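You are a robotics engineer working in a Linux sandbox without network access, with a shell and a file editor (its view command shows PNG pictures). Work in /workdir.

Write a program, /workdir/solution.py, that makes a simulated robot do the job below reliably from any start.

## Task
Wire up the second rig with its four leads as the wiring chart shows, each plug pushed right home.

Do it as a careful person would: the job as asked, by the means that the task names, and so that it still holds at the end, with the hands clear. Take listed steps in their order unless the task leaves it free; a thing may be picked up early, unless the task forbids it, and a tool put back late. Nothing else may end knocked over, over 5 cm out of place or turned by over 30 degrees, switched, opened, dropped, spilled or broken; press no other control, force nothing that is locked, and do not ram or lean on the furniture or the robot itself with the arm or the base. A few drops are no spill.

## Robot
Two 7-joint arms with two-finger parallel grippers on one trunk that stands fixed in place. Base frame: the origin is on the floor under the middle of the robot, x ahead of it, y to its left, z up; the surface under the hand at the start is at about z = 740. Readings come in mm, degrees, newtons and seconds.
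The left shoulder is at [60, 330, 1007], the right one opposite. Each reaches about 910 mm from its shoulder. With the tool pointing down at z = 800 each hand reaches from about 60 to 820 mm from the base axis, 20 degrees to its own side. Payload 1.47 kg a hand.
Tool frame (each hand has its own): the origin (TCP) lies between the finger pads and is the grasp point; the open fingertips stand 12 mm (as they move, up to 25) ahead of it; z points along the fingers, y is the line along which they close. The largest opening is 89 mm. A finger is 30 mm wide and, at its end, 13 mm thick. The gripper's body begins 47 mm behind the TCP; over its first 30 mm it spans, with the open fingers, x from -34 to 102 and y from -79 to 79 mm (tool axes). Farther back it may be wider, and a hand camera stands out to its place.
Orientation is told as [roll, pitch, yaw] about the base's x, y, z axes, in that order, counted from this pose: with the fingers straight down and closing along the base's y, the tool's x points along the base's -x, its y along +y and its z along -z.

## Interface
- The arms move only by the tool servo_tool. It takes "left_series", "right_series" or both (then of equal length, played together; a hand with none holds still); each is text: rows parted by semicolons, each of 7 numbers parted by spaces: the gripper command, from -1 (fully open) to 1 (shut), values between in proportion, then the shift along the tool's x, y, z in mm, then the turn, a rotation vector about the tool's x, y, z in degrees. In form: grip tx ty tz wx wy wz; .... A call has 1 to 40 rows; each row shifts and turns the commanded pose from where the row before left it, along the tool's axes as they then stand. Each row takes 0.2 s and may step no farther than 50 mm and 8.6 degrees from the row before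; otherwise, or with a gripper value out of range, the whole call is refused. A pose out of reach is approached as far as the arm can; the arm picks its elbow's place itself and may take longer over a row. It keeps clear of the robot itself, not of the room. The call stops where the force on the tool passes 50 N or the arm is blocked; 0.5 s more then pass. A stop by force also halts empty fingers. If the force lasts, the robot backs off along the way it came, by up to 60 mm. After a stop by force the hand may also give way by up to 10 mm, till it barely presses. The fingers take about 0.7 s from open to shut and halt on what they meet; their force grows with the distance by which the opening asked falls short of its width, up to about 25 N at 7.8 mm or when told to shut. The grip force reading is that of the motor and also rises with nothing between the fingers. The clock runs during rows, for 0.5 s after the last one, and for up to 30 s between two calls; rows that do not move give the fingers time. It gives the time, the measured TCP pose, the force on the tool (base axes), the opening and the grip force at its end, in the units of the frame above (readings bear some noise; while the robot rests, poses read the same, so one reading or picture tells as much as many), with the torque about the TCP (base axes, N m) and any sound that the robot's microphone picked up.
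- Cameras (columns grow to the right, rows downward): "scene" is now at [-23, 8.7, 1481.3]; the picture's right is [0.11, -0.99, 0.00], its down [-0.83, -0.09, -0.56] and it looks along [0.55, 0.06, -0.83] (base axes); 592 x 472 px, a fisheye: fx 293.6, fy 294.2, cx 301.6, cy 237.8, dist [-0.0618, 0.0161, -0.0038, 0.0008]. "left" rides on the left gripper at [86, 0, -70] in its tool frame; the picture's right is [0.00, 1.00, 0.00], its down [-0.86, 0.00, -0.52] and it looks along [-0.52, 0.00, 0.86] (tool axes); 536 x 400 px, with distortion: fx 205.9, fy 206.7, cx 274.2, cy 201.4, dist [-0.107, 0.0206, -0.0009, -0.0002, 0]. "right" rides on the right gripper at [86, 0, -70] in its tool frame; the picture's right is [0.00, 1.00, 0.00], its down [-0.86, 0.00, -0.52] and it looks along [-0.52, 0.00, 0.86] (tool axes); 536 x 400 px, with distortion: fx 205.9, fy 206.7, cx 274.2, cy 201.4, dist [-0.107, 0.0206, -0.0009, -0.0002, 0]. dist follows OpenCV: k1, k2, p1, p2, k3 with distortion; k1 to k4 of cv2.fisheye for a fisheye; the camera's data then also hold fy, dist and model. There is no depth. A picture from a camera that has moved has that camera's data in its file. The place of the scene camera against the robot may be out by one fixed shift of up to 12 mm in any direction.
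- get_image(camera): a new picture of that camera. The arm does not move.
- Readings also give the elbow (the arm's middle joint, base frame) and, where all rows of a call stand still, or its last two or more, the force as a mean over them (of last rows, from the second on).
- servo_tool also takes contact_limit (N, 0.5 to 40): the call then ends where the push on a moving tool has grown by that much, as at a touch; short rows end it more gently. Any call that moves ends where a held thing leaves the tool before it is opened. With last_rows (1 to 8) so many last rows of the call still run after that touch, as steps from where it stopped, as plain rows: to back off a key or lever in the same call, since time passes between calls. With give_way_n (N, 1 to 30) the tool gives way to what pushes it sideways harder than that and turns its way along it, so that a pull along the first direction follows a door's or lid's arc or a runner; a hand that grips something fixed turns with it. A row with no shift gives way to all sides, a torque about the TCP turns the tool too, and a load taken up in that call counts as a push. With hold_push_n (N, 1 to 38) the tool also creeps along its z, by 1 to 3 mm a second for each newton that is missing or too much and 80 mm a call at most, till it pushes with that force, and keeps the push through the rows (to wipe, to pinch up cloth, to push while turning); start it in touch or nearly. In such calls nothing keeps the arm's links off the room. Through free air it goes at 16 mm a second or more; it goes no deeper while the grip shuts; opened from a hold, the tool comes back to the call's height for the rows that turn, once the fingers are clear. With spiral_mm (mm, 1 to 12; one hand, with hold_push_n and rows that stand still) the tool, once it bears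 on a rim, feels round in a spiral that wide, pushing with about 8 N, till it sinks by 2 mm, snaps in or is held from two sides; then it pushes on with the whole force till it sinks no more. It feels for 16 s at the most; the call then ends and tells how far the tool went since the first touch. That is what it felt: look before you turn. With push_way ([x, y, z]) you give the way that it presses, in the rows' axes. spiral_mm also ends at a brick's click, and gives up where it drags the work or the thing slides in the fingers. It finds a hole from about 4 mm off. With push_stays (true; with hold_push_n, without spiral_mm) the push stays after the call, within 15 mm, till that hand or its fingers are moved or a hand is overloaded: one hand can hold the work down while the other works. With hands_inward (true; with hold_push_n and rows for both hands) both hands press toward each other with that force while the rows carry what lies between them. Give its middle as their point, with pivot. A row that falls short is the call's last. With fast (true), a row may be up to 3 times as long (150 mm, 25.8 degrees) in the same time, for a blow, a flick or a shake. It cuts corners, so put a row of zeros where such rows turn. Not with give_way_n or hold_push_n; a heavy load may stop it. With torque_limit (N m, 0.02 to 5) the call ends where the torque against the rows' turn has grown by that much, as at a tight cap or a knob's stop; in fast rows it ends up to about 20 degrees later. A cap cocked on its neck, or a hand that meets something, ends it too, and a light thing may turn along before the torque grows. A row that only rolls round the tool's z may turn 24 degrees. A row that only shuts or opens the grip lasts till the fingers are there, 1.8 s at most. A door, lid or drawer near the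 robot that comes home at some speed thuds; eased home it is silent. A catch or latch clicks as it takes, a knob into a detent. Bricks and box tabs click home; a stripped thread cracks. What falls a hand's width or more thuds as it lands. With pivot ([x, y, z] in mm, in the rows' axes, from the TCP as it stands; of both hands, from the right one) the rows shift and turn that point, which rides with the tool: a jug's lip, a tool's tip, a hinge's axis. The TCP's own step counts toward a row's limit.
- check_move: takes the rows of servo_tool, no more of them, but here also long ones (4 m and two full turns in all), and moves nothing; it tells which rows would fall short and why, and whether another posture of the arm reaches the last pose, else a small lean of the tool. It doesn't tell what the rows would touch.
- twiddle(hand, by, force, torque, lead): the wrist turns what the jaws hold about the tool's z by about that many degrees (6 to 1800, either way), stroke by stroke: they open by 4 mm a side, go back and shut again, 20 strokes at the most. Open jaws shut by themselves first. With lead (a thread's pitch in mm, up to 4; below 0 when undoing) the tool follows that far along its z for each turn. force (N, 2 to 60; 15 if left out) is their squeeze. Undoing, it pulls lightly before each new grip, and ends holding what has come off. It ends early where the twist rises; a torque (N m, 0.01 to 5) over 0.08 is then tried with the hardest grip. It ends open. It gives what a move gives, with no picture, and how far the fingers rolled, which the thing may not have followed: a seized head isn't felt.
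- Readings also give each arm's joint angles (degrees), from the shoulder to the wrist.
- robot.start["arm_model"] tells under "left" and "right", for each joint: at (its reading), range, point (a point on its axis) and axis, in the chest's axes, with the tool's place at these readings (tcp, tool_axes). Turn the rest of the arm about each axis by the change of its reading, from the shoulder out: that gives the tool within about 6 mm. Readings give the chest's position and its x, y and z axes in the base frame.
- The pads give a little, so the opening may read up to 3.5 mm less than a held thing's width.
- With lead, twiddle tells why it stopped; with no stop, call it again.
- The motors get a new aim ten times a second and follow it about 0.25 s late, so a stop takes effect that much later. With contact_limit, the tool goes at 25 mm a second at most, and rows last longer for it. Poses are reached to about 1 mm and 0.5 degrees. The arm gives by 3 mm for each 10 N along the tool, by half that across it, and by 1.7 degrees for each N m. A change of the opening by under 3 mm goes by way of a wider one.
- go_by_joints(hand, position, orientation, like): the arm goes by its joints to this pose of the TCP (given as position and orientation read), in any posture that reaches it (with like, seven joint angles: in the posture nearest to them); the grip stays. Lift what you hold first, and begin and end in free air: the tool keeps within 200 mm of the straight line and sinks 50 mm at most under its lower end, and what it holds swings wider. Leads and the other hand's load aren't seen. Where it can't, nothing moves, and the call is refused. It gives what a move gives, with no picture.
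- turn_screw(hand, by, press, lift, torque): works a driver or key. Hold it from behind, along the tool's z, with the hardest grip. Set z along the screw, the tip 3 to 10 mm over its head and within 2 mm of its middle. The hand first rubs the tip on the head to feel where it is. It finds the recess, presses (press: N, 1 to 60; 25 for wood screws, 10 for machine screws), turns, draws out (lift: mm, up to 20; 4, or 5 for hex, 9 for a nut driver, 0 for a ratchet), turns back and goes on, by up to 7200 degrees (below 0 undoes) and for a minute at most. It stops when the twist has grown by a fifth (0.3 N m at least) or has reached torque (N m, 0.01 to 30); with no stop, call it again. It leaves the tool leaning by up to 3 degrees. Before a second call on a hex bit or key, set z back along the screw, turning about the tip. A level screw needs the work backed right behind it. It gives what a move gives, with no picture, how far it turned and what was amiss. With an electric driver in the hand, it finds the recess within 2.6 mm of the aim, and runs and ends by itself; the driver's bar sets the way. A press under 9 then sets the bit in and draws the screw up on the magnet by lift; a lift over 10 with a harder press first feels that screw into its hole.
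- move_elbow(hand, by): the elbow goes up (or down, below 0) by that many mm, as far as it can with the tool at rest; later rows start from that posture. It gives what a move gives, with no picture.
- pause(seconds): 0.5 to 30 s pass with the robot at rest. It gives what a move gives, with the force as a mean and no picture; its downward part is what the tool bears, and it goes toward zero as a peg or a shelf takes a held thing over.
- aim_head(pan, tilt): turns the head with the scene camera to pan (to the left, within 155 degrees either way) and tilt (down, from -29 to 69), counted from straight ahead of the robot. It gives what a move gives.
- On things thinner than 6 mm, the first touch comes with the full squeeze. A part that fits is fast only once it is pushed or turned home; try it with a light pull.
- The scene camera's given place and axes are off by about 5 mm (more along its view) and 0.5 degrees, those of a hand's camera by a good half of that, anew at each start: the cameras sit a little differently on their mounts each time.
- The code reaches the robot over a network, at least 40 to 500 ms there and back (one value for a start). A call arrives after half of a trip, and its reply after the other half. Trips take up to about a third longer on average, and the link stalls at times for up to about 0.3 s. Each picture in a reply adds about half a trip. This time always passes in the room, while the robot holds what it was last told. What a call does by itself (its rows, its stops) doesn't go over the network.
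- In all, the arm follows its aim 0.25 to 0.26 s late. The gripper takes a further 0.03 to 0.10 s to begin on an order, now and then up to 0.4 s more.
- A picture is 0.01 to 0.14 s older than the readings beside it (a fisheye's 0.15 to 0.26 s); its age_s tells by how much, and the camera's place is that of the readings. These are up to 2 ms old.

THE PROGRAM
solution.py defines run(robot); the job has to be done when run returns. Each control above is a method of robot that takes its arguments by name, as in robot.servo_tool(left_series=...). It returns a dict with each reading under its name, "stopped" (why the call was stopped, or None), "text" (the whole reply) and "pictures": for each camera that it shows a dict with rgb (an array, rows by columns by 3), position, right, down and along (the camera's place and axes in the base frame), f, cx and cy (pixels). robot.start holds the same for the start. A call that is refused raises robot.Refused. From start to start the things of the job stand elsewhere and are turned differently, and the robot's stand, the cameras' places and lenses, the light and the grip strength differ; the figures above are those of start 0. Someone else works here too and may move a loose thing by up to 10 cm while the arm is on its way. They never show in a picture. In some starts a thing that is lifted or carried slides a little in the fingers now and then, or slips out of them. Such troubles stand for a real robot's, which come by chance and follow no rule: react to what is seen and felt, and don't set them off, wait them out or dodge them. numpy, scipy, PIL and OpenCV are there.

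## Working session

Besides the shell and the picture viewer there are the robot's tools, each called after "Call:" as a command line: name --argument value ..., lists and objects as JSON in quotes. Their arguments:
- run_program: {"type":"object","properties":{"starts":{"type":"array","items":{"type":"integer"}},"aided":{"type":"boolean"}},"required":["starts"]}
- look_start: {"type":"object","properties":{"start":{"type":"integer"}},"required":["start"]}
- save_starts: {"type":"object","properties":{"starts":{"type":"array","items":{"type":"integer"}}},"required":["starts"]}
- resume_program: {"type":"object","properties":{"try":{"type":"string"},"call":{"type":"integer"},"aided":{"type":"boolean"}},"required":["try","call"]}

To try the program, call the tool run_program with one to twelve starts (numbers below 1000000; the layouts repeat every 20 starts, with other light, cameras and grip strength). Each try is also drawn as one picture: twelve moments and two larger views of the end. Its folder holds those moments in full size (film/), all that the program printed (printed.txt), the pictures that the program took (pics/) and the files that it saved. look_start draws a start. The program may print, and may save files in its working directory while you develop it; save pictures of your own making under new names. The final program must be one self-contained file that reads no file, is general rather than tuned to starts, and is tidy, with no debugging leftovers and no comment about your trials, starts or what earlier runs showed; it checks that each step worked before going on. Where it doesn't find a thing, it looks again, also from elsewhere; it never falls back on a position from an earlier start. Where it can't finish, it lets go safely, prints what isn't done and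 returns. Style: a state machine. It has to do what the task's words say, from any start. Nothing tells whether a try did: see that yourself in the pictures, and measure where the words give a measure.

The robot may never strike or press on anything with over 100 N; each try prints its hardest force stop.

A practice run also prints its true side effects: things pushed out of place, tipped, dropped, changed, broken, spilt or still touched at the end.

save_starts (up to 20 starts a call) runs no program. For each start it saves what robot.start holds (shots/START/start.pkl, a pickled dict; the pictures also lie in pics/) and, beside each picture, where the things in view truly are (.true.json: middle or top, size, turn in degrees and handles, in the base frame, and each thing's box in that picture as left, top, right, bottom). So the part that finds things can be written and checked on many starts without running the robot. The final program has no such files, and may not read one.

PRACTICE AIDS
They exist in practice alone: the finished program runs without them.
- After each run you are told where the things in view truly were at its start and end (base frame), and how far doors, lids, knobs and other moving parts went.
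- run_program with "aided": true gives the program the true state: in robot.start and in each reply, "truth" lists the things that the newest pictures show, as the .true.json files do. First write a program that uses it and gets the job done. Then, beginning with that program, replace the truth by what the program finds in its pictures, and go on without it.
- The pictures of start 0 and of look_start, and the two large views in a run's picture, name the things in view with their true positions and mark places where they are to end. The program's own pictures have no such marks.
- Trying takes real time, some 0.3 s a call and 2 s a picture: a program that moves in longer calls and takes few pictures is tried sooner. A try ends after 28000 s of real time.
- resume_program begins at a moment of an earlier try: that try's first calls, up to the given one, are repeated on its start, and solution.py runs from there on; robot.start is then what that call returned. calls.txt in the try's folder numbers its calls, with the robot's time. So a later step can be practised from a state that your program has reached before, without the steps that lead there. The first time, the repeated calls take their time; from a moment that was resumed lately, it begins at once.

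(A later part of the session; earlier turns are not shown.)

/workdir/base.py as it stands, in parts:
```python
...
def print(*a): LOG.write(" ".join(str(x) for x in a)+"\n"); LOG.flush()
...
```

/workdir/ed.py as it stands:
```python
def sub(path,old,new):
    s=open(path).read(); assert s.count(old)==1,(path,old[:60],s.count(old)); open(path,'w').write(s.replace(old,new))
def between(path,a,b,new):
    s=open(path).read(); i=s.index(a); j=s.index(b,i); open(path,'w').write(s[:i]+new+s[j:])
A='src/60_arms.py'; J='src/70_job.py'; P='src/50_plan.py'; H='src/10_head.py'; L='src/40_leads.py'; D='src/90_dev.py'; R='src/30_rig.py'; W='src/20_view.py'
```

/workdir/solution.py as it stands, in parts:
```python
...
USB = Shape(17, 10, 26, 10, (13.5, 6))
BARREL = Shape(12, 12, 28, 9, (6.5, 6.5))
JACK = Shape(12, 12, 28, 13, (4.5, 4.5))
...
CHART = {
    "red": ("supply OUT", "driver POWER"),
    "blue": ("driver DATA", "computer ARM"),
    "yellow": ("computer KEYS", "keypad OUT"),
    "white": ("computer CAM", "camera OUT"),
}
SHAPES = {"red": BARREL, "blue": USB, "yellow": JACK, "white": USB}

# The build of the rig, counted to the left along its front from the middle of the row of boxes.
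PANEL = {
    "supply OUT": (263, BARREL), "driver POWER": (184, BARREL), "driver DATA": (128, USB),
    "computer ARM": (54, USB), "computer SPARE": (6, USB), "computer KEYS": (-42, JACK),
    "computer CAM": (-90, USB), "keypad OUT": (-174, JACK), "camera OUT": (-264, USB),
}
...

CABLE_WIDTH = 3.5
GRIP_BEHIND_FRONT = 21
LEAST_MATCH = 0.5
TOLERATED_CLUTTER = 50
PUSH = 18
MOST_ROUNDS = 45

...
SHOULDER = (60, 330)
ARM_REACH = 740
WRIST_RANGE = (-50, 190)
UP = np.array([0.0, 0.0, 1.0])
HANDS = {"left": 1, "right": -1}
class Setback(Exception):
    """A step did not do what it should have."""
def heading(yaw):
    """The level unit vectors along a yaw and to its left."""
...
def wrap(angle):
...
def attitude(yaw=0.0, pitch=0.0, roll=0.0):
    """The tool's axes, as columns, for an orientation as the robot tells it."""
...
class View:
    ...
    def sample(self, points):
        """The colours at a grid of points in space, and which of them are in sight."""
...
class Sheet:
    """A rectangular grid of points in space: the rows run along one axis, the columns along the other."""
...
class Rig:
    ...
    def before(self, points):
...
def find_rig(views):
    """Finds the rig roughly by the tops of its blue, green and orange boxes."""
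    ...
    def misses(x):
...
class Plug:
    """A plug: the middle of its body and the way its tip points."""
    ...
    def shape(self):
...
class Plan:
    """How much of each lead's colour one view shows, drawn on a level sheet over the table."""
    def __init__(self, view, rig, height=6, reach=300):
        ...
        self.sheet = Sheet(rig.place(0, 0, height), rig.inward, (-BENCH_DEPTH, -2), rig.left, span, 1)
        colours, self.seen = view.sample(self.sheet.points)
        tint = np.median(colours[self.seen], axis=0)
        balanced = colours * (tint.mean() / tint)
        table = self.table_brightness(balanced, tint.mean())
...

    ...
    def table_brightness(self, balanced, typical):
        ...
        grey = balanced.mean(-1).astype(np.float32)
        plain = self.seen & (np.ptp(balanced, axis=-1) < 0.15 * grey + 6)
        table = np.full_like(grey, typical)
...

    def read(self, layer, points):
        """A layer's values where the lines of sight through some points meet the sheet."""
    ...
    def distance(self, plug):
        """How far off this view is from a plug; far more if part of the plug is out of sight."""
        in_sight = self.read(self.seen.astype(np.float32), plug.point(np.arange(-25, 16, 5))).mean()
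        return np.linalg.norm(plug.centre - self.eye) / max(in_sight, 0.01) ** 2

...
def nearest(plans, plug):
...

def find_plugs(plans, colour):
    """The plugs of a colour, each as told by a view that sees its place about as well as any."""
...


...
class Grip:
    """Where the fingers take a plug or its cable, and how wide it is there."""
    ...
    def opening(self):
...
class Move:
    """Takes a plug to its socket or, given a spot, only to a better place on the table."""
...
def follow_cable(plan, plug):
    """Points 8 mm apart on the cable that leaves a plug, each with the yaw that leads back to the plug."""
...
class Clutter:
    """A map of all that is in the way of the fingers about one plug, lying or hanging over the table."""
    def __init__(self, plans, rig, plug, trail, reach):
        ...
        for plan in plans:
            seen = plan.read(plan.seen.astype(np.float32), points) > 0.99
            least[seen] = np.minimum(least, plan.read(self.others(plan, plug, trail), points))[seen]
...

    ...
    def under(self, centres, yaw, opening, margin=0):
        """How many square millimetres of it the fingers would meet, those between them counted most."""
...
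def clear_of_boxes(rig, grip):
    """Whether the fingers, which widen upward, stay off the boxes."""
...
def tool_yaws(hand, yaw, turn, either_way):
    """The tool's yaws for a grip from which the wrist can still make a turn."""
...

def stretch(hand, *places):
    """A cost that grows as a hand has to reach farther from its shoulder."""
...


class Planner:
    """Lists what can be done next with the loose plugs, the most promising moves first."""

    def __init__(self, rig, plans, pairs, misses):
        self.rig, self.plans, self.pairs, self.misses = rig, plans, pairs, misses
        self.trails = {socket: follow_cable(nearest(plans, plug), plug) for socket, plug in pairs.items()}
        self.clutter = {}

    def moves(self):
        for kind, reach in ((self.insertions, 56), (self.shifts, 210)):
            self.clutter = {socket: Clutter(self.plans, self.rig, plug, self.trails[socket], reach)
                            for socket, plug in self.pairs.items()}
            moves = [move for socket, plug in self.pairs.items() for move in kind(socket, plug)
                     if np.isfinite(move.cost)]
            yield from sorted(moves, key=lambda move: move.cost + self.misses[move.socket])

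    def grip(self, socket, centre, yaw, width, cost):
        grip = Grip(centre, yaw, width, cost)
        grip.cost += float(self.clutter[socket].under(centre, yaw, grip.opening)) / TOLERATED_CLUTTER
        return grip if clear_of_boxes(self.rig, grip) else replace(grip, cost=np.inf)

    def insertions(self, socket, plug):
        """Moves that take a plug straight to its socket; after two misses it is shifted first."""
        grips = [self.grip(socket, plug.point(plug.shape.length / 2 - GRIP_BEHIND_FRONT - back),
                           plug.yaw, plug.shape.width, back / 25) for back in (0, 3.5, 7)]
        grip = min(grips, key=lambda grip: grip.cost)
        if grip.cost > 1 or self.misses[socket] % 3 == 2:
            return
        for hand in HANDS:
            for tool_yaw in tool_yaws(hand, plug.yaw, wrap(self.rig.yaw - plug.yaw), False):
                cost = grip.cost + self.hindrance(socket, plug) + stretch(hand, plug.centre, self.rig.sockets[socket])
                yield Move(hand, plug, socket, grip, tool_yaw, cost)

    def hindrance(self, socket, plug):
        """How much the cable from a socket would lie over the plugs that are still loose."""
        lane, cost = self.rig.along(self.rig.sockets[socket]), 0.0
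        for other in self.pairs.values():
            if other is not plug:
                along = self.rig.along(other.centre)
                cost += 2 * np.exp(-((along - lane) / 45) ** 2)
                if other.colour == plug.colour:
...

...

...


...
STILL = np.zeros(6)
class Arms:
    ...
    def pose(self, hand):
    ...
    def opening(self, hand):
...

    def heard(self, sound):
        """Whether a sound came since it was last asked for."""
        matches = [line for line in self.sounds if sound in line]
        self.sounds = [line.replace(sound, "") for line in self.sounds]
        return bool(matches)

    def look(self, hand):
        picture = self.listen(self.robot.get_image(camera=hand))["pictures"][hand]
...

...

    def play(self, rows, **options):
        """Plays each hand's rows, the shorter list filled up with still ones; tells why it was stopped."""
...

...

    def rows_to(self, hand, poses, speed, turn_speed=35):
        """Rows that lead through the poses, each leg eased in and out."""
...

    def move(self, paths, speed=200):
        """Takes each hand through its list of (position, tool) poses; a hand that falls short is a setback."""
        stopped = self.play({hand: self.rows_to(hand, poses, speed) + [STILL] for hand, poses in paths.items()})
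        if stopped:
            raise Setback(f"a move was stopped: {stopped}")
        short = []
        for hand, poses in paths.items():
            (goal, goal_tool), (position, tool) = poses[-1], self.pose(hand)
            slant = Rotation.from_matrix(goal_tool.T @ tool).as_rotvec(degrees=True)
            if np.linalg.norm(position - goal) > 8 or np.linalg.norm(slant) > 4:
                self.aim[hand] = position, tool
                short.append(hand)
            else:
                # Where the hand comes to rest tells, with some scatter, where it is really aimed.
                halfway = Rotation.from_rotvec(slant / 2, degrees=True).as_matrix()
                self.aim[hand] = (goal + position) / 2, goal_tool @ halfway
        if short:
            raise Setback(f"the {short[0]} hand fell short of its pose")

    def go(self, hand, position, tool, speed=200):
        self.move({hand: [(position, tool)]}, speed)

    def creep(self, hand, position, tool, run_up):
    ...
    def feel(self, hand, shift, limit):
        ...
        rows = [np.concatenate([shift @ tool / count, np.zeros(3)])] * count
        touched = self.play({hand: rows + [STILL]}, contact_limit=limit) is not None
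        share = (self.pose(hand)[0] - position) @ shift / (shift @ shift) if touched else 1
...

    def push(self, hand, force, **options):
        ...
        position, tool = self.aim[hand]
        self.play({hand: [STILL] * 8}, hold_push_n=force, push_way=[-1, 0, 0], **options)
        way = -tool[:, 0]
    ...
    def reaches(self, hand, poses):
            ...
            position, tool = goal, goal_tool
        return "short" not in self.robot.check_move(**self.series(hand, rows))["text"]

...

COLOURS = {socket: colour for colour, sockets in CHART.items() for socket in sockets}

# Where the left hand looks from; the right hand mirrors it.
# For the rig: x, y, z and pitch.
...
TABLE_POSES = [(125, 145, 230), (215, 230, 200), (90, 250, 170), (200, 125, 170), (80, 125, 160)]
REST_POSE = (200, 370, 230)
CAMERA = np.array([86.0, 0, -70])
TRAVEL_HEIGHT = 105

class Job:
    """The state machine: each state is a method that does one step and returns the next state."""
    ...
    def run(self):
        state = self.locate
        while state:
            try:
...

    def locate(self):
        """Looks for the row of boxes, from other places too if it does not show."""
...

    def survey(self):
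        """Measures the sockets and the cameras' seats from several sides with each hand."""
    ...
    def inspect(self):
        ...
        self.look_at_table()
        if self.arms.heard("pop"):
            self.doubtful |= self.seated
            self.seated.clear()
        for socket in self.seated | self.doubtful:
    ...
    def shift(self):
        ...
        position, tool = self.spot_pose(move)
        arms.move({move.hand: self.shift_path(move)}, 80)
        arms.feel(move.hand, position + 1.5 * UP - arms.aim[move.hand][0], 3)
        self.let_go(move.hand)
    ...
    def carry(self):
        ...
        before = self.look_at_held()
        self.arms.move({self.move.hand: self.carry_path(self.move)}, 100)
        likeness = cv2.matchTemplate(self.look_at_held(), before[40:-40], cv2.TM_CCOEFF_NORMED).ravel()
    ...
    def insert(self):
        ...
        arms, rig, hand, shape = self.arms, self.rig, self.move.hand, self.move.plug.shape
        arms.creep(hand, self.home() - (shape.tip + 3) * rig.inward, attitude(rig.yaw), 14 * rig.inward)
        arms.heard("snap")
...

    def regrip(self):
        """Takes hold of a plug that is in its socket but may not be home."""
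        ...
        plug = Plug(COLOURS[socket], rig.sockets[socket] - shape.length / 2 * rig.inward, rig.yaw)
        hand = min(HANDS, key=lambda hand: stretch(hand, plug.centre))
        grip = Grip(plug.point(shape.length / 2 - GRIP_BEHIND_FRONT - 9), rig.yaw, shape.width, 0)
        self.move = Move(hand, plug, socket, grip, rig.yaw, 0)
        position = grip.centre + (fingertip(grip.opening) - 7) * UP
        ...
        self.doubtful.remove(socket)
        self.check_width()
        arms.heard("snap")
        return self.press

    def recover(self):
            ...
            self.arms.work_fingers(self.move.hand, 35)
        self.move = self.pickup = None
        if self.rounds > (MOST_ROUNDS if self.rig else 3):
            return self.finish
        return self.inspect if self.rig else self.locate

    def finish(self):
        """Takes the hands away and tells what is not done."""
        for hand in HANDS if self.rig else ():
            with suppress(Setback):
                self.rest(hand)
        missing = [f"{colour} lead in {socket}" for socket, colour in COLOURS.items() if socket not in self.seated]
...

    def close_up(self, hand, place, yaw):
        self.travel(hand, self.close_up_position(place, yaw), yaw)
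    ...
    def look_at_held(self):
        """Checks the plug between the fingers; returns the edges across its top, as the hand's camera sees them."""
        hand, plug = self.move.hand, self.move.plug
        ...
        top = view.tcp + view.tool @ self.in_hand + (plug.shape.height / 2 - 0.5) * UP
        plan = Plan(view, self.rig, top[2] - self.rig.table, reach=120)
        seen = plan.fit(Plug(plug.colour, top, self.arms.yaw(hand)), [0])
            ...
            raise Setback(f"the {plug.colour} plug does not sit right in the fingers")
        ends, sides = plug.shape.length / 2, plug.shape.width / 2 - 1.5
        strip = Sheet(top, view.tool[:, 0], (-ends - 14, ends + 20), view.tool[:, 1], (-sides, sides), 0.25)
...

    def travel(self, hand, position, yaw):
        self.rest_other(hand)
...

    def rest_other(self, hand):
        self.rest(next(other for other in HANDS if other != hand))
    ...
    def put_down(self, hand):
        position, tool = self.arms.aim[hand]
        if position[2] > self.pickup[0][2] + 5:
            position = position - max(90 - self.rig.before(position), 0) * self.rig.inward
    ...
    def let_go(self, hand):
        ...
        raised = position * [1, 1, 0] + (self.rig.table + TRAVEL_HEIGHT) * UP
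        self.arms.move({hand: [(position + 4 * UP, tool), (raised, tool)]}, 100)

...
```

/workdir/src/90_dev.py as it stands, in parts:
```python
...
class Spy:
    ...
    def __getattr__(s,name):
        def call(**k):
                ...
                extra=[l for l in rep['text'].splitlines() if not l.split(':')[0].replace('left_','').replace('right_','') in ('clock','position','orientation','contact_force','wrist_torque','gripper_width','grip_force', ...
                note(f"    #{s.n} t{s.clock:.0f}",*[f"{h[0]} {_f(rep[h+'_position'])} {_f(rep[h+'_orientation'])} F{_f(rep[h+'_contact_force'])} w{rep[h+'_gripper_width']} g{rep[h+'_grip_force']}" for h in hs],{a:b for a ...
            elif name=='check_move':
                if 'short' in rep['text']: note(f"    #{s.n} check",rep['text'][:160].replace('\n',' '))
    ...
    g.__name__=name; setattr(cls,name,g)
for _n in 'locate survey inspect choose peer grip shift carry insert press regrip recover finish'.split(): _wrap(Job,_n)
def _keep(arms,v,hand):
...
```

View /workdir/v/lay.png

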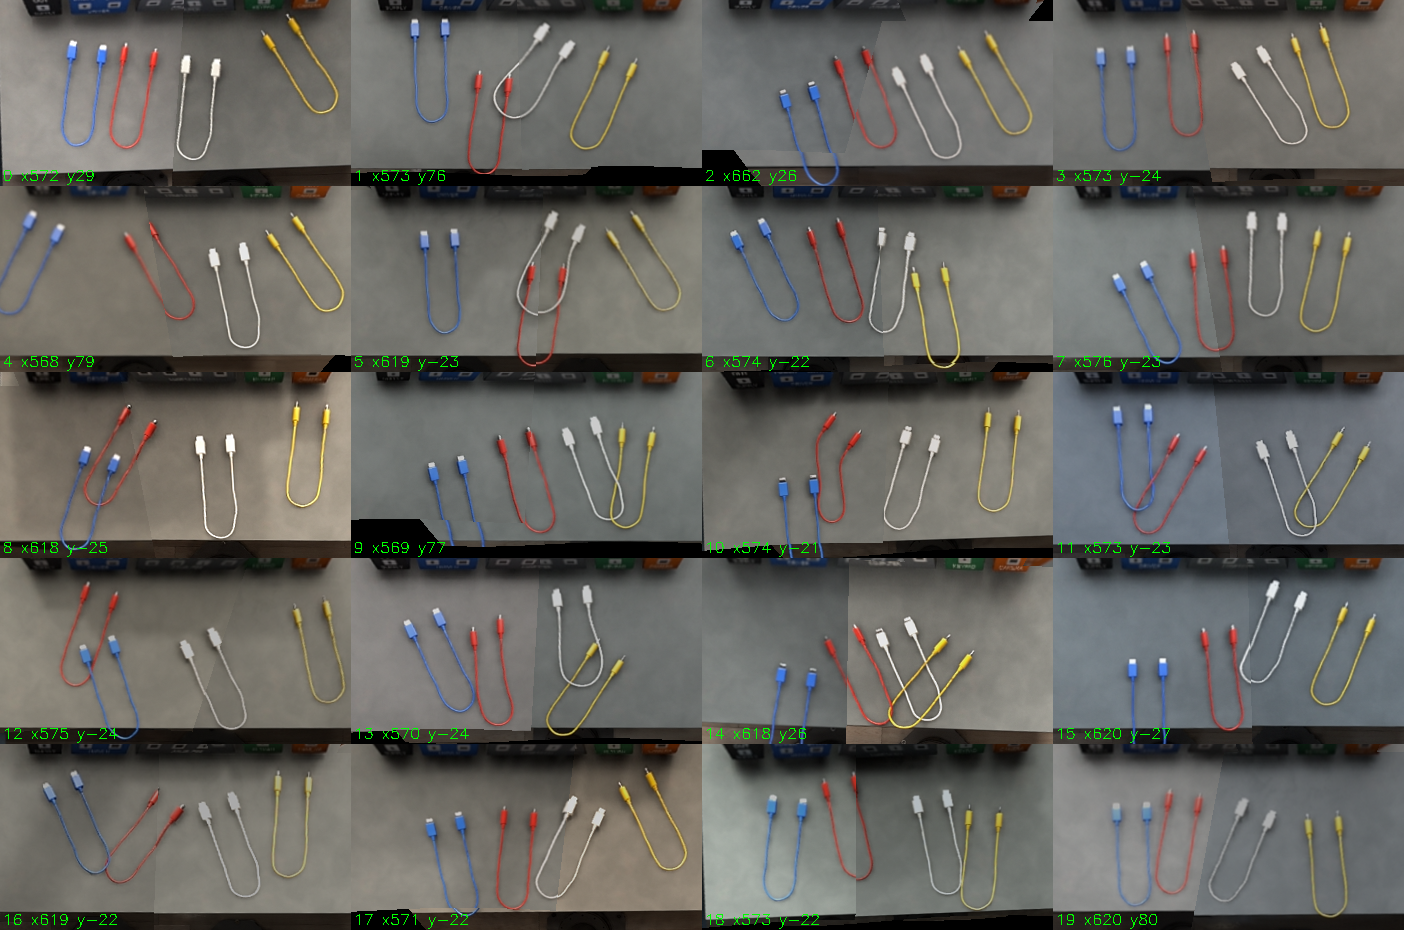

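```bash
cd /workdir && cp -r src src_v1 && cat > e1.py <<'E'
from ed import *
# ---- head
sub(H,'''SHAPES = {"red": BARREL, "blue": USB, "yellow": JACK, "white": USB}
''','''SHAPES = {"red": BARREL, "blue": USB, "yellow": JACK, "white": USB}
COLOURS = {socket: colour for colour, sockets in CHART.items() for socket in sockets}
''')
sub(J,'''COLOURS = {socket: colour for colour, sockets in CHART.items() for socket in sockets}

''','')
sub(H,'CABLE_WIDTH = 3.5\n','CABLE_WIDTH, CABLE_LENGTH = 3.5, 355\n')
sub(H,'PUSH = 18\n','PUSH, MOST_TENSION = 18, 5\n')
sub(H,'''ARM_REACH = 740
WRIST_RANGE = (-50, 190)
''','''ARM_REACH, REACH_ACROSS = 740, 170
WRIST_RANGE = (-70, 190)
POSTURE = [-100, 60, 120, 130, -45, 90, -145]
''')
# ---- planner
between(P,'def stretch(hand','class Planner','''def far_side(colour, other):
    """To which side another lead's sockets lie if the two leads are too short to be hooked together, else 0."""
    gap = min((PANEL[theirs][0] - PANEL[ours][0] for ours in CHART[colour] for theirs in CHART[other]), key=abs)
    return np.sign(gap) if abs(gap) > 200 else 0


''')
s=open(P).read(); s=s[:s.index('class Planner')]+'''class Planner:
    """Lists what can be done next with the loose plugs, the most promising moves first."""

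    HOOK, DETOUR = 30, 20

    def __init__(self, rig, plans, pairs, misses):
        self.rig, self.plans, self.pairs, self.misses = rig, plans, pairs, misses
        self.trails = {socket: follow_cable(nearest(plans, plug), plug) for socket, plug in pairs.items()}
        self.clutter = {}

    def moves(self):
        """Plain insertions, then shifts of plugs that have none, then insertions that may hook leads together."""
        insertions = self.gather(self.insertions, 56)
        yield from (move for move in insertions if move.cost < self.DETOUR)
        shifts = self.gather(self.shifts, 210)
        for shift in shifts:
            needless = any(move.socket == shift.socket for move in insertions) and not self.fenced(shift.socket)
            shift.cost += self.DETOUR + 2 * self.misses[shift.socket] + self.HOOK * needless
        yield from sorted(shifts + [move for move in insertions if move.cost >= self.DETOUR],
                          key=lambda move: move.cost)

    def gather(self, kind, reach):
        self.clutter = {socket: Clutter(self.plans, self.rig, plug, self.trails[socket], reach)
                        for socket, plug in self.pairs.items()}
        moves = [replace(move, cost=move.cost + self.misses[socket])
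                 for socket, plug in self.pairs.items() for move in kind(socket, plug) if np.isfinite(move.cost)]
        return sorted(moves, key=lambda move: move.cost)

    def grip(self, socket, centre, yaw, width, cost):
        grip = Grip(centre, yaw, width, cost)
        grip.cost += float(self.clutter[socket].under(centre, yaw, grip.opening)) / TOLERATED_CLUTTER
        return grip if clear_of_boxes(self.rig, grip) else replace(grip, cost=np.inf)

    def stretch(self, hand, *places):
        """A cost that grows as a hand has to reach farther from its shoulder."""
        shoulder = np.array([SHOULDER[0], HANDS[hand] * SHOULDER[1]])
        distance = max(np.linalg.norm(place[:2] - shoulder) for place in places)
        across = max(-HANDS[hand] * self.rig.along(place) for place in places)
        return distance / 1000 if distance < ARM_REACH and across < REACH_ACROSS else np.inf

    def insertions(self, socket, plug):
        """Moves that take a plug straight to its socket; after two misses it is shifted first."""
        grips = [self.grip(socket, plug.point(plug.shape.length / 2 - GRIP_BEHIND_FRONT - back),
                           plug.yaw, plug.shape.width, back / 25) for back in (0, 3.5, 7)]
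        grip = min(grips, key=lambda grip: grip.cost)
        if grip.cost > 1 or self.misses[socket] % 3 == 2:
            return
        cost = grip.cost + self.hindrance(socket, plug) + self.HOOK * self.fenced(socket)
        for hand in HANDS:
            stretch = self.stretch(hand, plug.centre, self.rig.sockets[socket])
            for tool_yaw in tool_yaws(hand, plug.yaw, wrap(self.rig.yaw - plug.yaw), False):
                yield Move(hand, plug, socket, grip, tool_yaw, cost + stretch)

    def hindrance(self, socket, plug):
        """How much the cable from a socket would lie over the plugs that are still loose."""
        lane, start, cost = self.rig.along(self.rig.sockets[socket]), self.rig.along(plug.centre), 0.0
        for other in self.pairs.values():
            along, side = self.rig.along(other.centre), far_side(plug.colour, other.colour)
            if other is not plug:
                cost += 2 * np.exp(-((along - lane) / 45) ** 2)
                if other.colour == plug.colour:
                    cost += 0.5 + 3 * ((along - lane) * (along - start) < 0)
                elif side * (lane - start) > 0 and side * (along - lane) < 90:
                    cost += self.HOOK
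        return cost

    def fenced(self, socket, start=None):
        """Whether a plug's way to its socket leads over a lead that it must not be hooked to."""
        plug = self.pairs[socket]
        start = plug.centre if start is None else start
        end = self.rig.place(75, PANEL[socket][0], 3)
        way = start + np.multiply.outer(np.linspace(0, 1, 200), end - start)
        inks = [ink_at(self.plans, colour, way) for colour in CHART if far_side(plug.colour, colour)]
        return any(ink.max() > 0.5 for ink in inks)

    def shifts(self, socket, plug):
        """Moves that take a plug to a clear spot, lifted by its body or dragged by its cable."""
        lifts = [self.grip(socket, plug.point(ahead), plug.yaw, plug.shape.width, abs(ahead) / 60)
                 for ahead in range(-21, 22, 7)]
        drags = [self.grip(socket, point, yaw, CABLE_WIDTH, 0.6 + i / 25)
                 for i, (point, yaw) in enumerate(self.trails[socket][3:-2])]
        grips = sorted(drags if drags and self.fenced(socket) else lifts + drags, key=lambda grip: grip.cost)
        skipped = self.misses[socket] // 3 % max(len(grips) - 3, 1)
        lifted = self.best_spot(socket, self.lifted_spots(plug))
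        for grip in grips[skipped:skipped + 4]:
            dragged = grip.width == CABLE_WIDTH
            cost, spot = self.best_spot(socket, self.dragged_spots(socket, plug, grip)) if dragged else lifted
            for hand in HANDS if spot else ():
                stretch = self.stretch(hand, grip.centre, spot.centre)
                for tool_yaw in tool_yaws(hand, grip.yaw, wrap(spot.yaw - plug.yaw), True):
                    yield Move(hand, plug, socket, grip, tool_yaw,
                               grip.cost + cost / 3 + stretch + abs(tool_yaw) / 900, spot)

    def lifted_spots(self, plug):
        centres = Sheet(plug.centre, self.rig.inward, (-135, 135), self.rig.left, (-150, 150), 15).points
        return [Plug(plug.colour, centre, self.rig.yaw) for centre in centres.reshape(-1, 3)]

    def dragged_spots(self, socket, plug, grip):
        """Where a plug trails to as its cable is drawn back, as far as the table and the lead's other end allow."""
        link = (plug.centre - grip.centre) * [1, 1, 0]
        length, link_yaw = np.linalg.norm(link), np.degrees(np.arctan2(link[1], link[0]))
        anchors = [self.rig.place(37, PANEL[other][0], 6) for other in CHART[plug.colour] if other not in self.pairs]
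        spots = []
        for veer in range(-75, 76, 15):
            for distance in range(30, 150, 15):
                goal = grip.centre - distance * heading(link_yaw + veer)[0]
                lag = 2 * np.degrees(np.arctan(np.tan(np.radians(veer / 2)) * np.exp(-distance / length)))
                if (60 < self.rig.before(goal) < 275 and abs(self.rig.along(goal)) < 310
                        and all(np.linalg.norm(goal - anchor) < CABLE_LENGTH - length - 40 for anchor in anchors)):
                    centre = goal + length * heading(link_yaw + veer - lag)[0]
                    spots.append(Plug(plug.colour, centre, wrap(plug.yaw + veer - lag)))
        return spots

    def best_spot(self, socket, spots):
        """The cost of the spot that is easiest to take the plug from, and that spot: free, near and in line."""
        plug, rig, rated = self.pairs[socket], self.rig, []
        for spot in spots:
            if 55 < rig.before(spot.centre) < 235 and abs(rig.along(spot.centre)) < 290:
                cost = (float(self.clutter[socket].under(spot.centre, spot.yaw, 28, margin=14)) / TOLERATED_CLUTTER
                        + np.linalg.norm(spot.centre - plug.centre) / 100 + abs(wrap(spot.yaw - rig.yaw)) / 90
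                        + abs(rig.along(spot.centre) - PANEL[socket][0]) / 150)
                rated.append((cost, spot))
        best = sorted(rated, key=lambda pair: pair[0])[:30]
        return min(((cost + 5 * self.fenced(socket, spot.centre), spot) for cost, spot in best),
                   key=lambda pair: pair[0], default=(np.inf, None))


'''
open(P,'w').write(s)
sub(L,'''def find_plugs(plans, colour):''','''def ink_at(plans, colour, points):
    """How much of a colour lies at points on the table, each told by the nearest view that has it in sight."""
    distances = [np.linalg.norm(points - plan.eye, axis=-1) + 1000 * (plan.read(plan.seen, points) < 0.99)
                 for plan in plans]
    inks = np.array([plan.read(plan.inks[colour], points) for plan in plans])
    return np.take_along_axis(inks, np.argmin(distances, axis=0)[None], 0)[0]


def find_plugs(plans, colour):''')
sub(L,'''        colours, self.seen = view.sample(self.sheet.points)
        tint = np.median(colours[self.seen], axis=0)
''','''        colours, seen = view.sample(self.sheet.points)
        self.seen = seen.astype(np.float32)
        tint = np.median(colours[seen], axis=0)
''')
sub(L,'plain = self.seen & (np.ptp','plain = (self.seen > 0) & (np.ptp')
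sub(L,'self.read(self.seen.astype(np.float32), plug','self.read(self.seen, plug')
sub(P,'plan.read(plan.seen.astype(np.float32), points)','plan.read(plan.seen, points)')
# ---- arms
sub(A,'''    def move(self, paths, speed=200):
        """Takes each hand through its list of (position, tool) poses; a hand that falls short is a setback."""
        stopped = self.play({hand: self.rows_to(hand, poses, speed) + [STILL] for hand, poses in paths.items()})
        if stopped:
            raise Setback(f"a move was stopped: {stopped}")
        short = []
        for hand, poses in paths.items():
            (goal, goal_tool), (position, tool) = poses[-1], self.pose(hand)
            slant = Rotation.from_matrix(goal_tool.T @ tool).as_rotvec(degrees=True)
            if np.linalg.norm(position - goal) > 8 or np.linalg.norm(slant) > 4:
                self.aim[hand] = position, tool
                short.append(hand)
            else:
                # Where the hand comes to rest tells, with some scatter, where it is really aimed.
                halfway = Rotation.from_rotvec(slant / 2, degrees=True).as_matrix()
                self.aim[hand] = (goal + position) / 2, goal_tool @ halfway
        if short:
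            raise Setback(f"the {short[0]} hand fell short of its pose")

    def go(self, hand, position, tool, speed=200):
        self.move({hand: [(position, tool)]}, speed)
''','''    def move(self, hand, poses, speed=200, **options):
        """Takes a hand through a list of (position, tool) poses; to be stopped or to fall short is a setback."""
        stopped = self.play(hand, self.rows_to(hand, poses, speed) + [STILL], **options)
        if stopped:
            raise Setback(f"a move was stopped: {stopped}")
        (goal, goal_tool), (position, tool) = poses[-1], self.pose(hand)
        slant = Rotation.from_matrix(goal_tool.T @ tool).as_rotvec(degrees=True)
        if np.linalg.norm(position - goal) > 8 or np.linalg.norm(slant) > 4:
            self.aim[hand] = position, tool
            raise Setback(f"the {hand} hand fell short of its pose")
        # Where the hand comes to rest tells, with some scatter, where it is really aimed.
        self.aim[hand] = (goal + position) / 2, goal_tool @ Rotation.from_rotvec(slant / 2, degrees=True).as_matrix()

    def go(self, hand, position, tool, speed=200):
        self.move(hand, [(position, tool)], speed)

    def twisted(self, hand):
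        """Whether an arm is far from the posture in which it reaches all over the bench."""
        joints = self.reading[f"{hand}_joint angles"]
        return joints[1] < 10 or np.abs(np.subtract(joints, POSTURE))[:5].max() > 140

    def untwist(self, hand, position):
        """Takes an arm by its joints to that posture, with the fingers down at a place in free air."""
        try:
            reply = self.robot.go_by_joints(hand=hand, position=position.tolist(), orientation=[0, 0, 0], like=POSTURE)
        except self.robot.Refused as refusal:
            raise Setback(f"the {hand} arm cannot change its posture: {refusal}") from refusal
        self.reading.update(self.listen(reply))
        self.aim[hand] = self.pose(hand)
''')
between(A,'    def play(self','    def rows_to','''    def play(self, hand, rows, **options):
        """Plays rows, in as many calls as it takes; tells why it was stopped."""
        for first in range(0, len(rows), 40):
            reply = self.listen(self.robot.servo_tool(**self.series(hand, rows[first:first + 40]), **options))
            self.reading.update(reply)
            if reply["stopped"]:
                self.aim[hand] = self.pose(hand)
                return reply["stopped"]
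        return None

    def work_fingers(self, hand, opening):
        self.set_opening(hand, opening)
        self.play(hand, [STILL] * 3)

''')
sub(A,'self.play({hand: rows + [STILL]}, contact','self.play(hand, rows + [STILL], contact')
sub(A,'self.play({hand: [STILL] * 8}, hold','self.play(hand, [STILL] * 8, hold')
sub(A,'self.robot.check_move(**self.series(hand, rows))["text"]','self.listen(self.robot.check_move(**self.series(hand, rows)))["text"]')
between(A,'    def heard(self','    def look(','''    def heard(self, sound):
        return any(sound in line for line in self.sounds)

    def forget(self, sound):
        self.sounds = [line.replace(sound, "") for line in self.sounds]

''')
# ---- job
sub(J,'REST_POSE = (200, 370, 230)\n','REST_POSE = (190, 400, 230)\nOPENING_POSE = (400, 380, 1050)\n')
sub(J,'        state = self.locate\n','        state = self.prepare\n')
between(J,'    def locate(self)','    def survey','''    def prepare(self):
        """Brings both arms into their working posture, high over the table."""
        for hand in sorted(HANDS, key=lambda hand: -abs(self.arms.pose(hand)[0][1])):
            with suppress(Setback):
                self.arms.untwist(hand, np.multiply(OPENING_POSE, [1, HANDS[hand], 1]))
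        return self.locate

    def locate(self):
        """Looks for the row of boxes, from other places too if it does not show."""
        views = []
        for x, y, z, pitch in SEARCH_POSES:
            for hand, side in HANDS.items():
                self.arms.go(hand, np.array([x, side * y, z], float), attitude(0, pitch))
                views.append(self.arms.look(hand))
            self.rig = find_rig(views[-2:]) or find_rig(views)
            if self.rig:
                return self.survey
        raise Setback("the rig was not found")

''')
sub(J,'''        if self.arms.heard("pop"):
            self.doubtful''','''        if self.arms.heard("pop"):
            self.arms.forget("pop")
            self.doubtful''')
sub(J,'''        arms.move({move.hand: self.shift_path(move)}, 80)
''','''        arms.move(move.hand, self.shift_path(move), 80, contact_limit=MOST_TENSION)
''')
sub(J,'self.arms.move({self.move.hand: self.carry_path(self.move)}, 100)','self.arms.move(self.move.hand, self.carry_path(self.move), 100, contact_limit=MOST_TENSION)')
between(J,'        arms.creep(hand, self.home()','    def regrip','''        arms.forget("snap")
        arms.creep(hand, self.home() - (shape.tip + 3) * rig.inward, attitude(rig.yaw), 14 * rig.inward)
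        for force, options in ((PUSH / 2, {}), (PUSH - 4, {"spiral_mm": 5})):
            arms.push(hand, force, **options)
            if arms.heard("snap") or self.gap() < shape.tip - 3.5:
                return self.press
        raise Setback(f"the plug did not enter {self.move.socket}")

    def press(self):
        """Pushes the plug home; it is fast if it snaps in or else stands a light pull."""
        arms, hand, socket = self.arms, self.move.hand, self.move.socket
        arms.push(hand, PUSH)
        fast = arms.heard("snap") or self.stands_pull(hand)
        (self.seated if fast else self.doubtful).add(socket)
        self.misses[socket] += not fast
        self.let_go(hand)
        return self.inspect

''')
sub(J,'''        hand = min(HANDS, key=lambda hand: stretch(hand, plug.centre))
        grip =''','''        hand = nearer_hand(plug.centre)
        grip =''')
sub(J,'''            hand = min(HANDS, key=lambda hand: stretch(hand, plug.centre))
            self.plans.append(self.close_up(hand, plug.centre - 20 * self.rig.inward, self.rig.yaw))
''','''            place = plug.centre - 20 * self.rig.inward
            self.plans.append(self.close_up(nearer_hand(place), place, self.rig.yaw))
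''')
sub(J,'''        self.check_width()
        arms.heard("snap")
''','''        self.check_width()
        arms.forget("snap")
''')
sub(J,'''        self.move = self.pickup = None
        if self.rounds > (MOST_ROUNDS if self.rig else 3):
            return self.finish
        return self.inspect if self.rig else self.locate
''','''        self.move = self.pickup = None
        if self.rounds > (MOST_ROUNDS if self.rig else 3):
            return self.finish
        return self.withdraw if self.rig else self.prepare

    def withdraw(self):
        for hand in self.hands_inner_first():
            self.rest(hand)
        return self.inspect
''')
sub(J,'for hand in HANDS if self.rig else ():','for hand in self.hands_inner_first() if self.rig else ():')
between(J,'''        for hand in HANDS:
            self.arms.set_opening(hand, 89)''','    def close_up(','''        for hand in self.hands_inner_first():
            self.arms.set_opening(hand, 89)
            if self.arms.twisted(hand):
                self.rest(hand)
            self.arms.move(hand, self.path(hand, self.rig.place(before, HANDS[hand] * along, height), self.rig.yaw))
        self.plans += [Plan(self.arms.look(hand), self.rig) for hand in HANDS]

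''')
between(J,'        plan = Plan(view, self.rig, top[2]','        ends, sides','')
sub(J,'"""Checks the plug between the fingers; returns the edges across its top, as the hand\'s camera sees them."""','"""The edges across the top of the plug between the fingers, as the hand\'s camera sees them."""')
between(J,'    def travel(self','    def rest_other','''    def hands_inner_first(self):
        return sorted(HANDS, key=lambda hand: HANDS[hand] * self.rig.along(self.arms.pose(hand)[0]))

    def travel(self, hand, position, yaw):
        self.rest_other(hand)
        self.arms.move(hand, self.path(hand, position, yaw))

    def rest(self, hand):
        """Takes a hand out to its own side; by its joints, from high up, if the arm is twisted or stuck."""
        arms, (before, along, height) = self.arms, REST_POSE
        place = self.rig.place(before, HANDS[hand] * along, height)
        if np.linalg.norm(arms.pose(hand)[0] - place) > 20:
            with suppress(Setback):
                arms.move(hand, self.path(hand, place, self.rig.yaw))
        position, tool = arms.aim[hand]
        if arms.twisted(hand) or np.linalg.norm(position - place) > 20:
            arms.go(hand, position * [1, 1, 0] + place[2] * UP, tool)
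            arms.untwist(hand, place)

''')
sub(J,'if position[2] > self.pickup[0][2] + 5:','if position[2] > self.pickup[0][2] + 5 and self.arms.opening(hand) > 0.8:')
sub(J,'self.arms.move({hand: [(position + 4 * UP, tool), (raised, tool)]}, 100)','self.arms.move(hand, [(position + 4 * UP, tool), (raised, tool)], 100)')
sub(J,'''class Job:''','''def nearer_hand(place):
    return "left" if place[1] > 0 else "right"


class Job:''')
sub(D,"'locate survey","'prepare withdraw locate survey")
sub(D,"w{rep[h+'_gripper_width']} g{rep[h+'_grip_force']}\"","w{rep[h+'_gripper_width']} q{_f(rep[h+'_joint angles'],0)}\"")
sub(D,"            elif name=='check_move':","            elif name=='go_by_joints': note(f'    #{s.n} t{s.clock:.0f} JOINTS',k['hand'],_f(rep[k['hand']+'_joint angles'],0),rep['stopped'])\n            elif name=='check_move':")
E
python3 e1.py && cat src/*.py > solution.py && python3 -c "import ast;ast.parse(open('solution.py').read())" && cat > t13.py <<'E'
# replay the planner on the overviews of a run
from tl import *
import cProfile,pstats
rig,V=loadrun(sys.argv[1])
def pl(p): return f'{p.colour}({rig.before(p.centre):.0f},{rig.along(p.centre):.0f},{p.yaw:.0f})'
J=Job.__new__(Job); J.rig=rig; J.seated=set(); J.vantages=1
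t=time.time(); J.plans=[Plan(v,rig) for v in V[14:16]]; print('plans',time.time()-t)
t=time.time(); pairs=J.loose_plugs(); print('plugs',time.time()-t)
t=time.time(); g=Planner(rig,J.plans,pairs,Counter()).moves(); ms=[next(g)]; print('first',time.time()-t); ms+=list(g); print('all',time.time()-t)
seen=set()
for m in ms:
    k=(m.socket,bool(m.spot))
    if k not in seen: seen.add(k); print(m.hand,m.socket,pl(m.plug),m.grip.width,f'{m.grip.cost:.2f} {m.cost:.2f}',pl(m.spot) if m.spot else '')
E
python3 t13.py 010_start1; python3 t13.py 010_start5
```

```text
plans 0.4032559394836426
plugs 1.4572014808654785
first 0.3441615104675293
all 4.054184913635254
left driver DATA blue(41,224,20) 17 0.00 2.43 
right camera OUT white(15,-274,1) 17 0.99 2.52 
right computer CAM white(53,-41,47) 17 0.00 3.32 
left driver POWER red(167,-95,-42) 12 0.38 5.36 
left supply OUT red(143,100,9) 3.5 0.76 22.09 red(207,48,52)
right keypad OUT yellow(121,-211,-24) 12 0.49 33.35 
left computer KEYS yellow(97,-155,-24) 12 0.00 33.68 
left computer CAM white(53,-41,47) 17 0.00 50.75 white(68,-56,-0)
left driver DATA blue(41,224,20) 17 0.00 50.75 blue(56,209,-0)
right computer KEYS yellow(97,-155,-24) 12 0.00 50.76 yellow(97,-155,-0)
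right camera OUT white(15,-274,1) 17 0.39 51.06 white(60,-259,-0)
right keypad OUT yellow(121,-211,-24) 12 0.43 51.29 yellow(61,-211,-0)
left driver POWER red(167,-95,-42) 12 0.41 51.60 red(167,-50,-0)
plans 0.37516188621520996
plugs 1.325977087020874
first 0.2996993064880371
all 2.7911715507507324
left computer ARM blue(87,142,5) 17 0.00 1.40 
right camera OUT white(82,-102,-23) 17 0.00 1.85 
right keypad OUT yellow(56,-221,31) 12 0.00 3.22 
right computer CAM white(56,-47,-24) 17 0.00 4.79 
left driver DATA blue(91,202,5) 17 0.00 5.93 
right driver POWER red(162,-70,-8) 12 0.49 21.76 red(162,65,-0)
left supply OUT red(153,-11,-9) 3.5 0.88 22.35 red(219,50,-61)
right keypad OUT yellow(56,-221,31) 12 0.00 50.65 yellow(56,-221,-0)
left driver DATA blue(91,202,5) 17 0.00 50.67 blue(91,202,-0)
right computer CAM white(56,-47,-24) 17 0.00 50.70 white(56,-47,-0)
left computer ARM blue(87,142,5) 17 0.00 50.72 blue(87,142,-0)
right computer KEYS yellow(90,-170,33) 12 0.00 50.88 yellow(105,-170,-0)
right camera OUT white(82,-102,-23) 17 0.00 50.94 white(82,-102,-0)
right computer KEYS yellow(90,-170,33) 12 0.00 66.04 
```

```bash
cd /workdir && python3 lv.py 010_start1 g 'pic|^[A-Z]+$|SETB' 60 | head -32 | tr '\n' ';'
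```

```text
== runs/010_start1;LOCATE;#2 pic 0 left r[427 175 746]-6/90 r[421 116 746]-6/90 b[530 ;#3 pic 1 right r[427 175 746]-6/90 r[421 116 746]-6/90 b[530;SURVEY;#6 pic 2 left r[427 175 746]-6/90 r[421 116 746]-6/90 b[530 ;SETBACK the left hand fell short of its pose;RECOVER;INSPECT;#9 pic 3 left r[427 175 746]-6/90 r[421 116 746]-6/90 b[530 ;#10 pic 4 right r[427 175 746]-6/90 r[421 116 746]-6/90 b[53;CHOOSE;PEER;#14 pic 5 right r[427 175 746]-6/90 r[421 116 746]-6/90 b[53;CHOOSE;GRIP;CARRY;#23 pic 6 right r[427 175 746]-6/90 r[421 116 746]-6/90 b[53;#25 pic 7 right r[429 175 746]4/90 r[407 -20 746]-41/90 b[53;INSERT;PRESS;INSPECT;#36 pic 8 left r[429 175 746]5/90 r[407 -19 746]-42/90 b[530;#37 pic 9 right r[429 175 746]5/90 r[407 -19 746]-42/90 b[53;CHOOSE;PEER;#41 pic 10 left r[429 175 746]5/90 r[407 -19 746]-42/90 b[53;CHOOSE;GRIP;CARRY;#50 pic 11 left r[429 175 746]5/90 r[407 -19 746]-42/90 b[53;#52 pic 12 left r[429 175 746]5/90 r[407 -19 746]-42/90 b[53;
```

Call:
run_program --starts '[1,8,9,13]' --aided true

```text
start 1: the program ran to its end; ended at 611 s after 350 calls; force stops 0; side effects: none; picture: runs/015_start1/film.png
truly, at the start (base frame, mm): red lead middle [317.0, 158.0, 743.0]; red plug middle [427.0, 175.0, 746.0], turned -96.0 degrees; red plug middle [421.0, 116.0, 746.0], turned -96.0 degrees; blue lead middle [423.0, 269.0, 742.0]; blue plug middle [530.0, 302.0, 745.0], turned -88.0 degrees; blue plug middle [532.0, 242.0, 745.0], turned -88.0 degrees; yellow lead middle [364.0, -61.0, 743.0]; yellow plug middle [477.0, -78.0, 746.0], turned -114.0 degrees; yellow plug middle [453.0, -133.0, 746.0], turned -114.0 degrees; white lead middle [420.0, 84.0, 743.0]; white plug middle [523.0, 46.0, 745.0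], turned -125.0 degrees; white plug middle [489.0, -3.0, 745.0], turned -125.0 degrees; camera carton middle [445.0, 530.0, 748.0], turned -90.0 degrees; servo carton middle [365.0, 530.0, 750.0], turned -93.0 degrees; bearing carton middle [525.0, 530.0, 748.0], turned -86.0 degrees; wiring chart middle [758.0, 163.0, 864.0], turned -86.0 degrees
truly, at the end (base frame, mm): red lead middle [481.0, 337.0, 756.0]; red plug middle [559.0, 340.0, 766.0], turned -90.0 degrees; red plug middle [559.0, 261.0, 766.0], turned -90.0 degrees; blue lead middle [506.0, 240.0, 765.0]; blue plug middle [558.0, 206.0, 766.0], turned -94.0 degrees; blue plug middle [558.0, 132.0, 766.0], turned -92.0 degrees; yellow lead middle [456.0, -37.0, 754.0]; yellow plug middle [561.0, 35.0, 766.0], turned -90.0 degrees; yellow plug middle [561.0, -97.0, 766.0], turned -90.0 degrees; white lead middle [467.0, -75.0, 754.0]; white plug middle [558.0, -13.0, 766.0], turned -90.0 degrees; white plug middle [558.0, -188.0, 766.0], turned -90.0 degrees; servo carton middle [365.0, 530.0, 750.0], turned -93.0 degrees; camera carton middle [445.0, 530.0, 748.0], turned -90.0 degrees; thick disc middle [402.0, -432.0, 746.0], turned -30.0 degrees; bearing carton middle [525.0, 530.0, 748.0], turned -86.0 degrees
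truly, parts that move: brown mailer right inner wall turns from 90 (shut) to 0 (open) degrees: -0 at the start, -0 to -0 on the way, -0 at the end; brown mailer right outer wall turns from 90 (shut) to 0 (open) degrees: -0 at the start, -0 to -0 on the way, -0 at the end
All four leads are plugged in.

start 8: the program ran to its end; ended at 1839 s after 953 calls; force stops 0; side effects: none; picture: runs/015_start8/film.png
truly, at the start (base frame, mm): red lead middle [443.0, 108.0, 743.0]; red plug middle [552.0, 81.0, 746.0], turned -119.0 degrees; red plug middle [522.0, 29.0, 746.0], turned -119.0 degrees; blue lead middle [358.0, 166.0, 743.0]; blue plug middle [468.0, 160.0, 745.0], turned -108.0 degrees; blue plug middle [452.0, 102.0, 745.0], turned -111.0 degrees; yellow lead middle [444.0, -281.0, 743.0]; yellow plug middle [556.0, -261.0, 746.0], turned -95.0 degrees; yellow plug middle [551.0, -321.0, 746.0], turned -95.0 degrees; white lead middle [382.0, -108.0, 742.0]; white plug middle [487.0, -71.0, 745.0], turned -86.0 degrees; white plug middle [492.0, -131.0, 745.0], turned -86.0 degrees; servo carton middle [415.0, 430.0, 750.0], turned -93.0 degrees
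truly, at the end (base frame, mm): red lead middle [333.0, 246.0, 744.0]; red plug middle [404.0, 181.0, 746.0], turned -131.0 degrees; red plug middle [447.0, 238.0, 746.0], turned -89.0 degrees; blue lead middle [502.0, 62.0, 752.0]; blue plug middle [608.0, 104.0, 766.0], turned -88.0 degrees; blue plug middle [608.0, 31.0, 766.0], turned -90.0 degrees; yellow lead middle [505.0, -132.0, 752.0]; yellow plug middle [611.0, -65.0, 766.0], turned -90.0 degrees; yellow plug middle [611.0, -197.0, 766.0], turned -90.0 degrees; white lead middle [509.0, -197.0, 753.0]; white plug middle [609.0, -113.0, 766.0], turned -90.0 degrees; white plug middle [609.0, -288.0, 766.0], turned -90.0 degrees; servo carton middle [415.0, 430.0, 750.0], turned -93.0 degrees; camera carton middle [495.0, 430.0, 748.0], turned -90.0 degrees; thick disc middle [452.0, -532.0, 746.0], turned -30.0 degrees; bearing carton middle [575.0, 430.0, 748.0], turned -86.0 degrees
truly, parts that move: brown mailer right inner wall turns from 90 (shut) to 0 (open) degrees: -0 at the start, -0 to -0 on the way, -0 at the end
Setback: the fingers missed the red lead.
Setback: a move was stopped: stopped in row 10 (left hand): the force on the tool changed by as much as was asked; the commanded pose now lies on the row's line, as far along as the tool got.
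Setback: the fingers missed the red lead.
Not done: red lead in supply OUT, red lead in driver POWER.

start 9: the program ran to its end; ended at 642 s after 326 calls; force stops 0; side effects: none; picture: runs/015_start9/film.png
truly, at the start (base frame, mm): red lead middle [343.0, 66.0, 743.0]; red plug middle [439.0, 124.0, 746.0], turned -74.0 degrees; red plug middle [455.0, 66.0, 746.0], turned -74.0 degrees; blue lead middle [286.0, 207.0, 742.0]; blue plug middle [384.0, 260.0, 745.0], turned -77.0 degrees; blue plug middle [398.0, 202.0, 745.0], turned -77.0 degrees; yellow lead middle [353.0, -128.0, 743.0]; yellow plug middle [466.0, -113.0, 746.0], turned -93.0 degrees; yellow plug middle [458.0, -172.0, 746.0], turned -100.0 degrees; white lead middle [367.0, -70.0, 743.0]; white plug middle [458.0, -6.0, 745.0], turned -71.0 degrees; white plug middle [480.0, -62.0, 745.0], turned -74.0 degrees; camera carton middle [445.0, 530.0, 748.0], turned -90.0 degrees; bearing carton middle [525.0, 530.0, 748.0], turned -86.0 degrees; servo carton middle [365.0, 530.0, 750.0], turned -93.0 degrees; wiring chart middle [747.0, 203.0, 864.0], turned -91.0 degrees
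truly, at the end (base frame, mm): red lead middle [452.0, 304.0, 752.0]; red plug middle [559.0, 340.0, 766.0], turned -90.0 degrees; red plug middle [559.0, 261.0, 766.0], turned -90.0 degrees; blue lead middle [452.0, 164.0, 753.0]; blue plug middle [558.0, 205.0, 766.0], turned -90.0 degrees; blue plug middle [558.0, 131.0, 766.0], turned -90.0 degrees; yellow lead middle [455.0, -29.0, 753.0]; yellow plug middle [561.0, 35.0, 766.0], turned -90.0 degrees; yellow plug middle [561.0, -97.0, 766.0], turned -90.0 degrees; white lead middle [459.0, -99.0, 752.0]; white plug middle [559.0, -13.0, 766.0], turned -90.0 degrees; white plug middle [559.0, -188.0, 766.0], turned -90.0 degrees; servo carton middle [365.0, 530.0, 750.0], turned -93.0 degrees; camera carton middle [445.0, 530.0, 748.0], turned -90.0 degrees; thick disc middle [402.0, -432.0, 746.0], turned -30.0 degrees; bearing carton middle [525.0, 530.0, 748.0], turned -86.0 degrees
truly, parts that move: brown mailer right inner wall turns from 90 (shut) to 0 (open) degrees: -0 at the start, -0 to -0 on the way, -0 at the end; brown mailer right wall top turns from 90 (shut) to 0 (open) degrees: -0 at the start, -0 to -0 on the way, -0 at the end
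Setback: the fingers missed the yellow lead.
All four leads are plugged in.

start 13: the program ran to its end; ended at 1453 s after 767 calls; force stops 0; side effects: none; picture: runs/015_start13/film.png
truly, at the start (base frame, mm): red lead middle [339.0, 44.0, 743.0]; red plug middle [434.0, 83.0, 746.0], turned -85.0 degrees; red plug middle [457.0, 31.0, 746.0], turned -88.0 degrees; blue lead middle [362.0, 132.0, 742.0]; blue plug middle [449.0, 205.0, 745.0], turned -65.0 degrees; blue plug middle [472.0, 149.0, 745.0], turned -67.0 degrees; yellow lead middle [302.0, -118.0, 743.0]; yellow plug middle [410.0, -154.0, 746.0], turned -124.0 degrees; yellow plug middle [377.0, -204.0, 746.0], turned -124.0 degrees; white lead middle [406.0, -127.0, 745.0]; white plug middle [508.0, -83.0, 745.0], turned -84.0 degrees; white plug middle [514.0, -143.0, 745.0], turned -84.0 degrees; wiring chart middle [764.0, 123.0, 864.0], turned -91.0 degrees; camera carton middle [445.0, 430.0, 748.0], turned -90.0 degrees; servo carton middle [365.0, 430.0, 750.0], turned -93.0 degrees; bearing carton middle [525.0, 430.0, 748.0], turned -86.0 degrees
truly, at the end (base frame, mm): red lead middle [451.0, 199.0, 752.0]; red plug middle [558.0, 240.0, 765.0], turned -90.0 degrees; red plug middle [559.0, 161.0, 766.0], turned -90.0 degrees; blue lead middle [452.0, 63.0, 751.0]; blue plug middle [558.0, 105.0, 766.0], turned -90.0 degrees; blue plug middle [558.0, 31.0, 764.0], turned -89.0 degrees; yellow lead middle [455.0, -131.0, 752.0]; yellow plug middle [561.0, -65.0, 766.0], turned -90.0 degrees; yellow plug middle [561.0, -197.0, 766.0], turned -90.0 degrees; white lead middle [515.0, -150.0, 761.0]; white plug middle [558.0, -113.0, 765.0], turned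 -89.0 degrees; white plug middle [558.0, -288.0, 765.0], turned -91.0 degrees; servo carton middle [365.0, 430.0, 750.0], turned -93.0 degrees; camera carton middle [445.0, 430.0, 748.0], turned -90.0 degrees; thick disc middle [402.0, -532.0, 746.0], turned -30.0 degrees; bearing carton middle [525.0, 430.0, 748.0], turned -86.0 degrees
truly, parts that move: brown mailer right inner wall turns from 90 (shut) to 0 (open) degrees: -0 at the start, -0 to -0 on the way, -0 at the end; brown mailer right wall top turns from 90 (shut) to 0 (open) degrees: -0 at the start, -0 to -0 on the way, -0 at the end
All four leads are plugged in.
```

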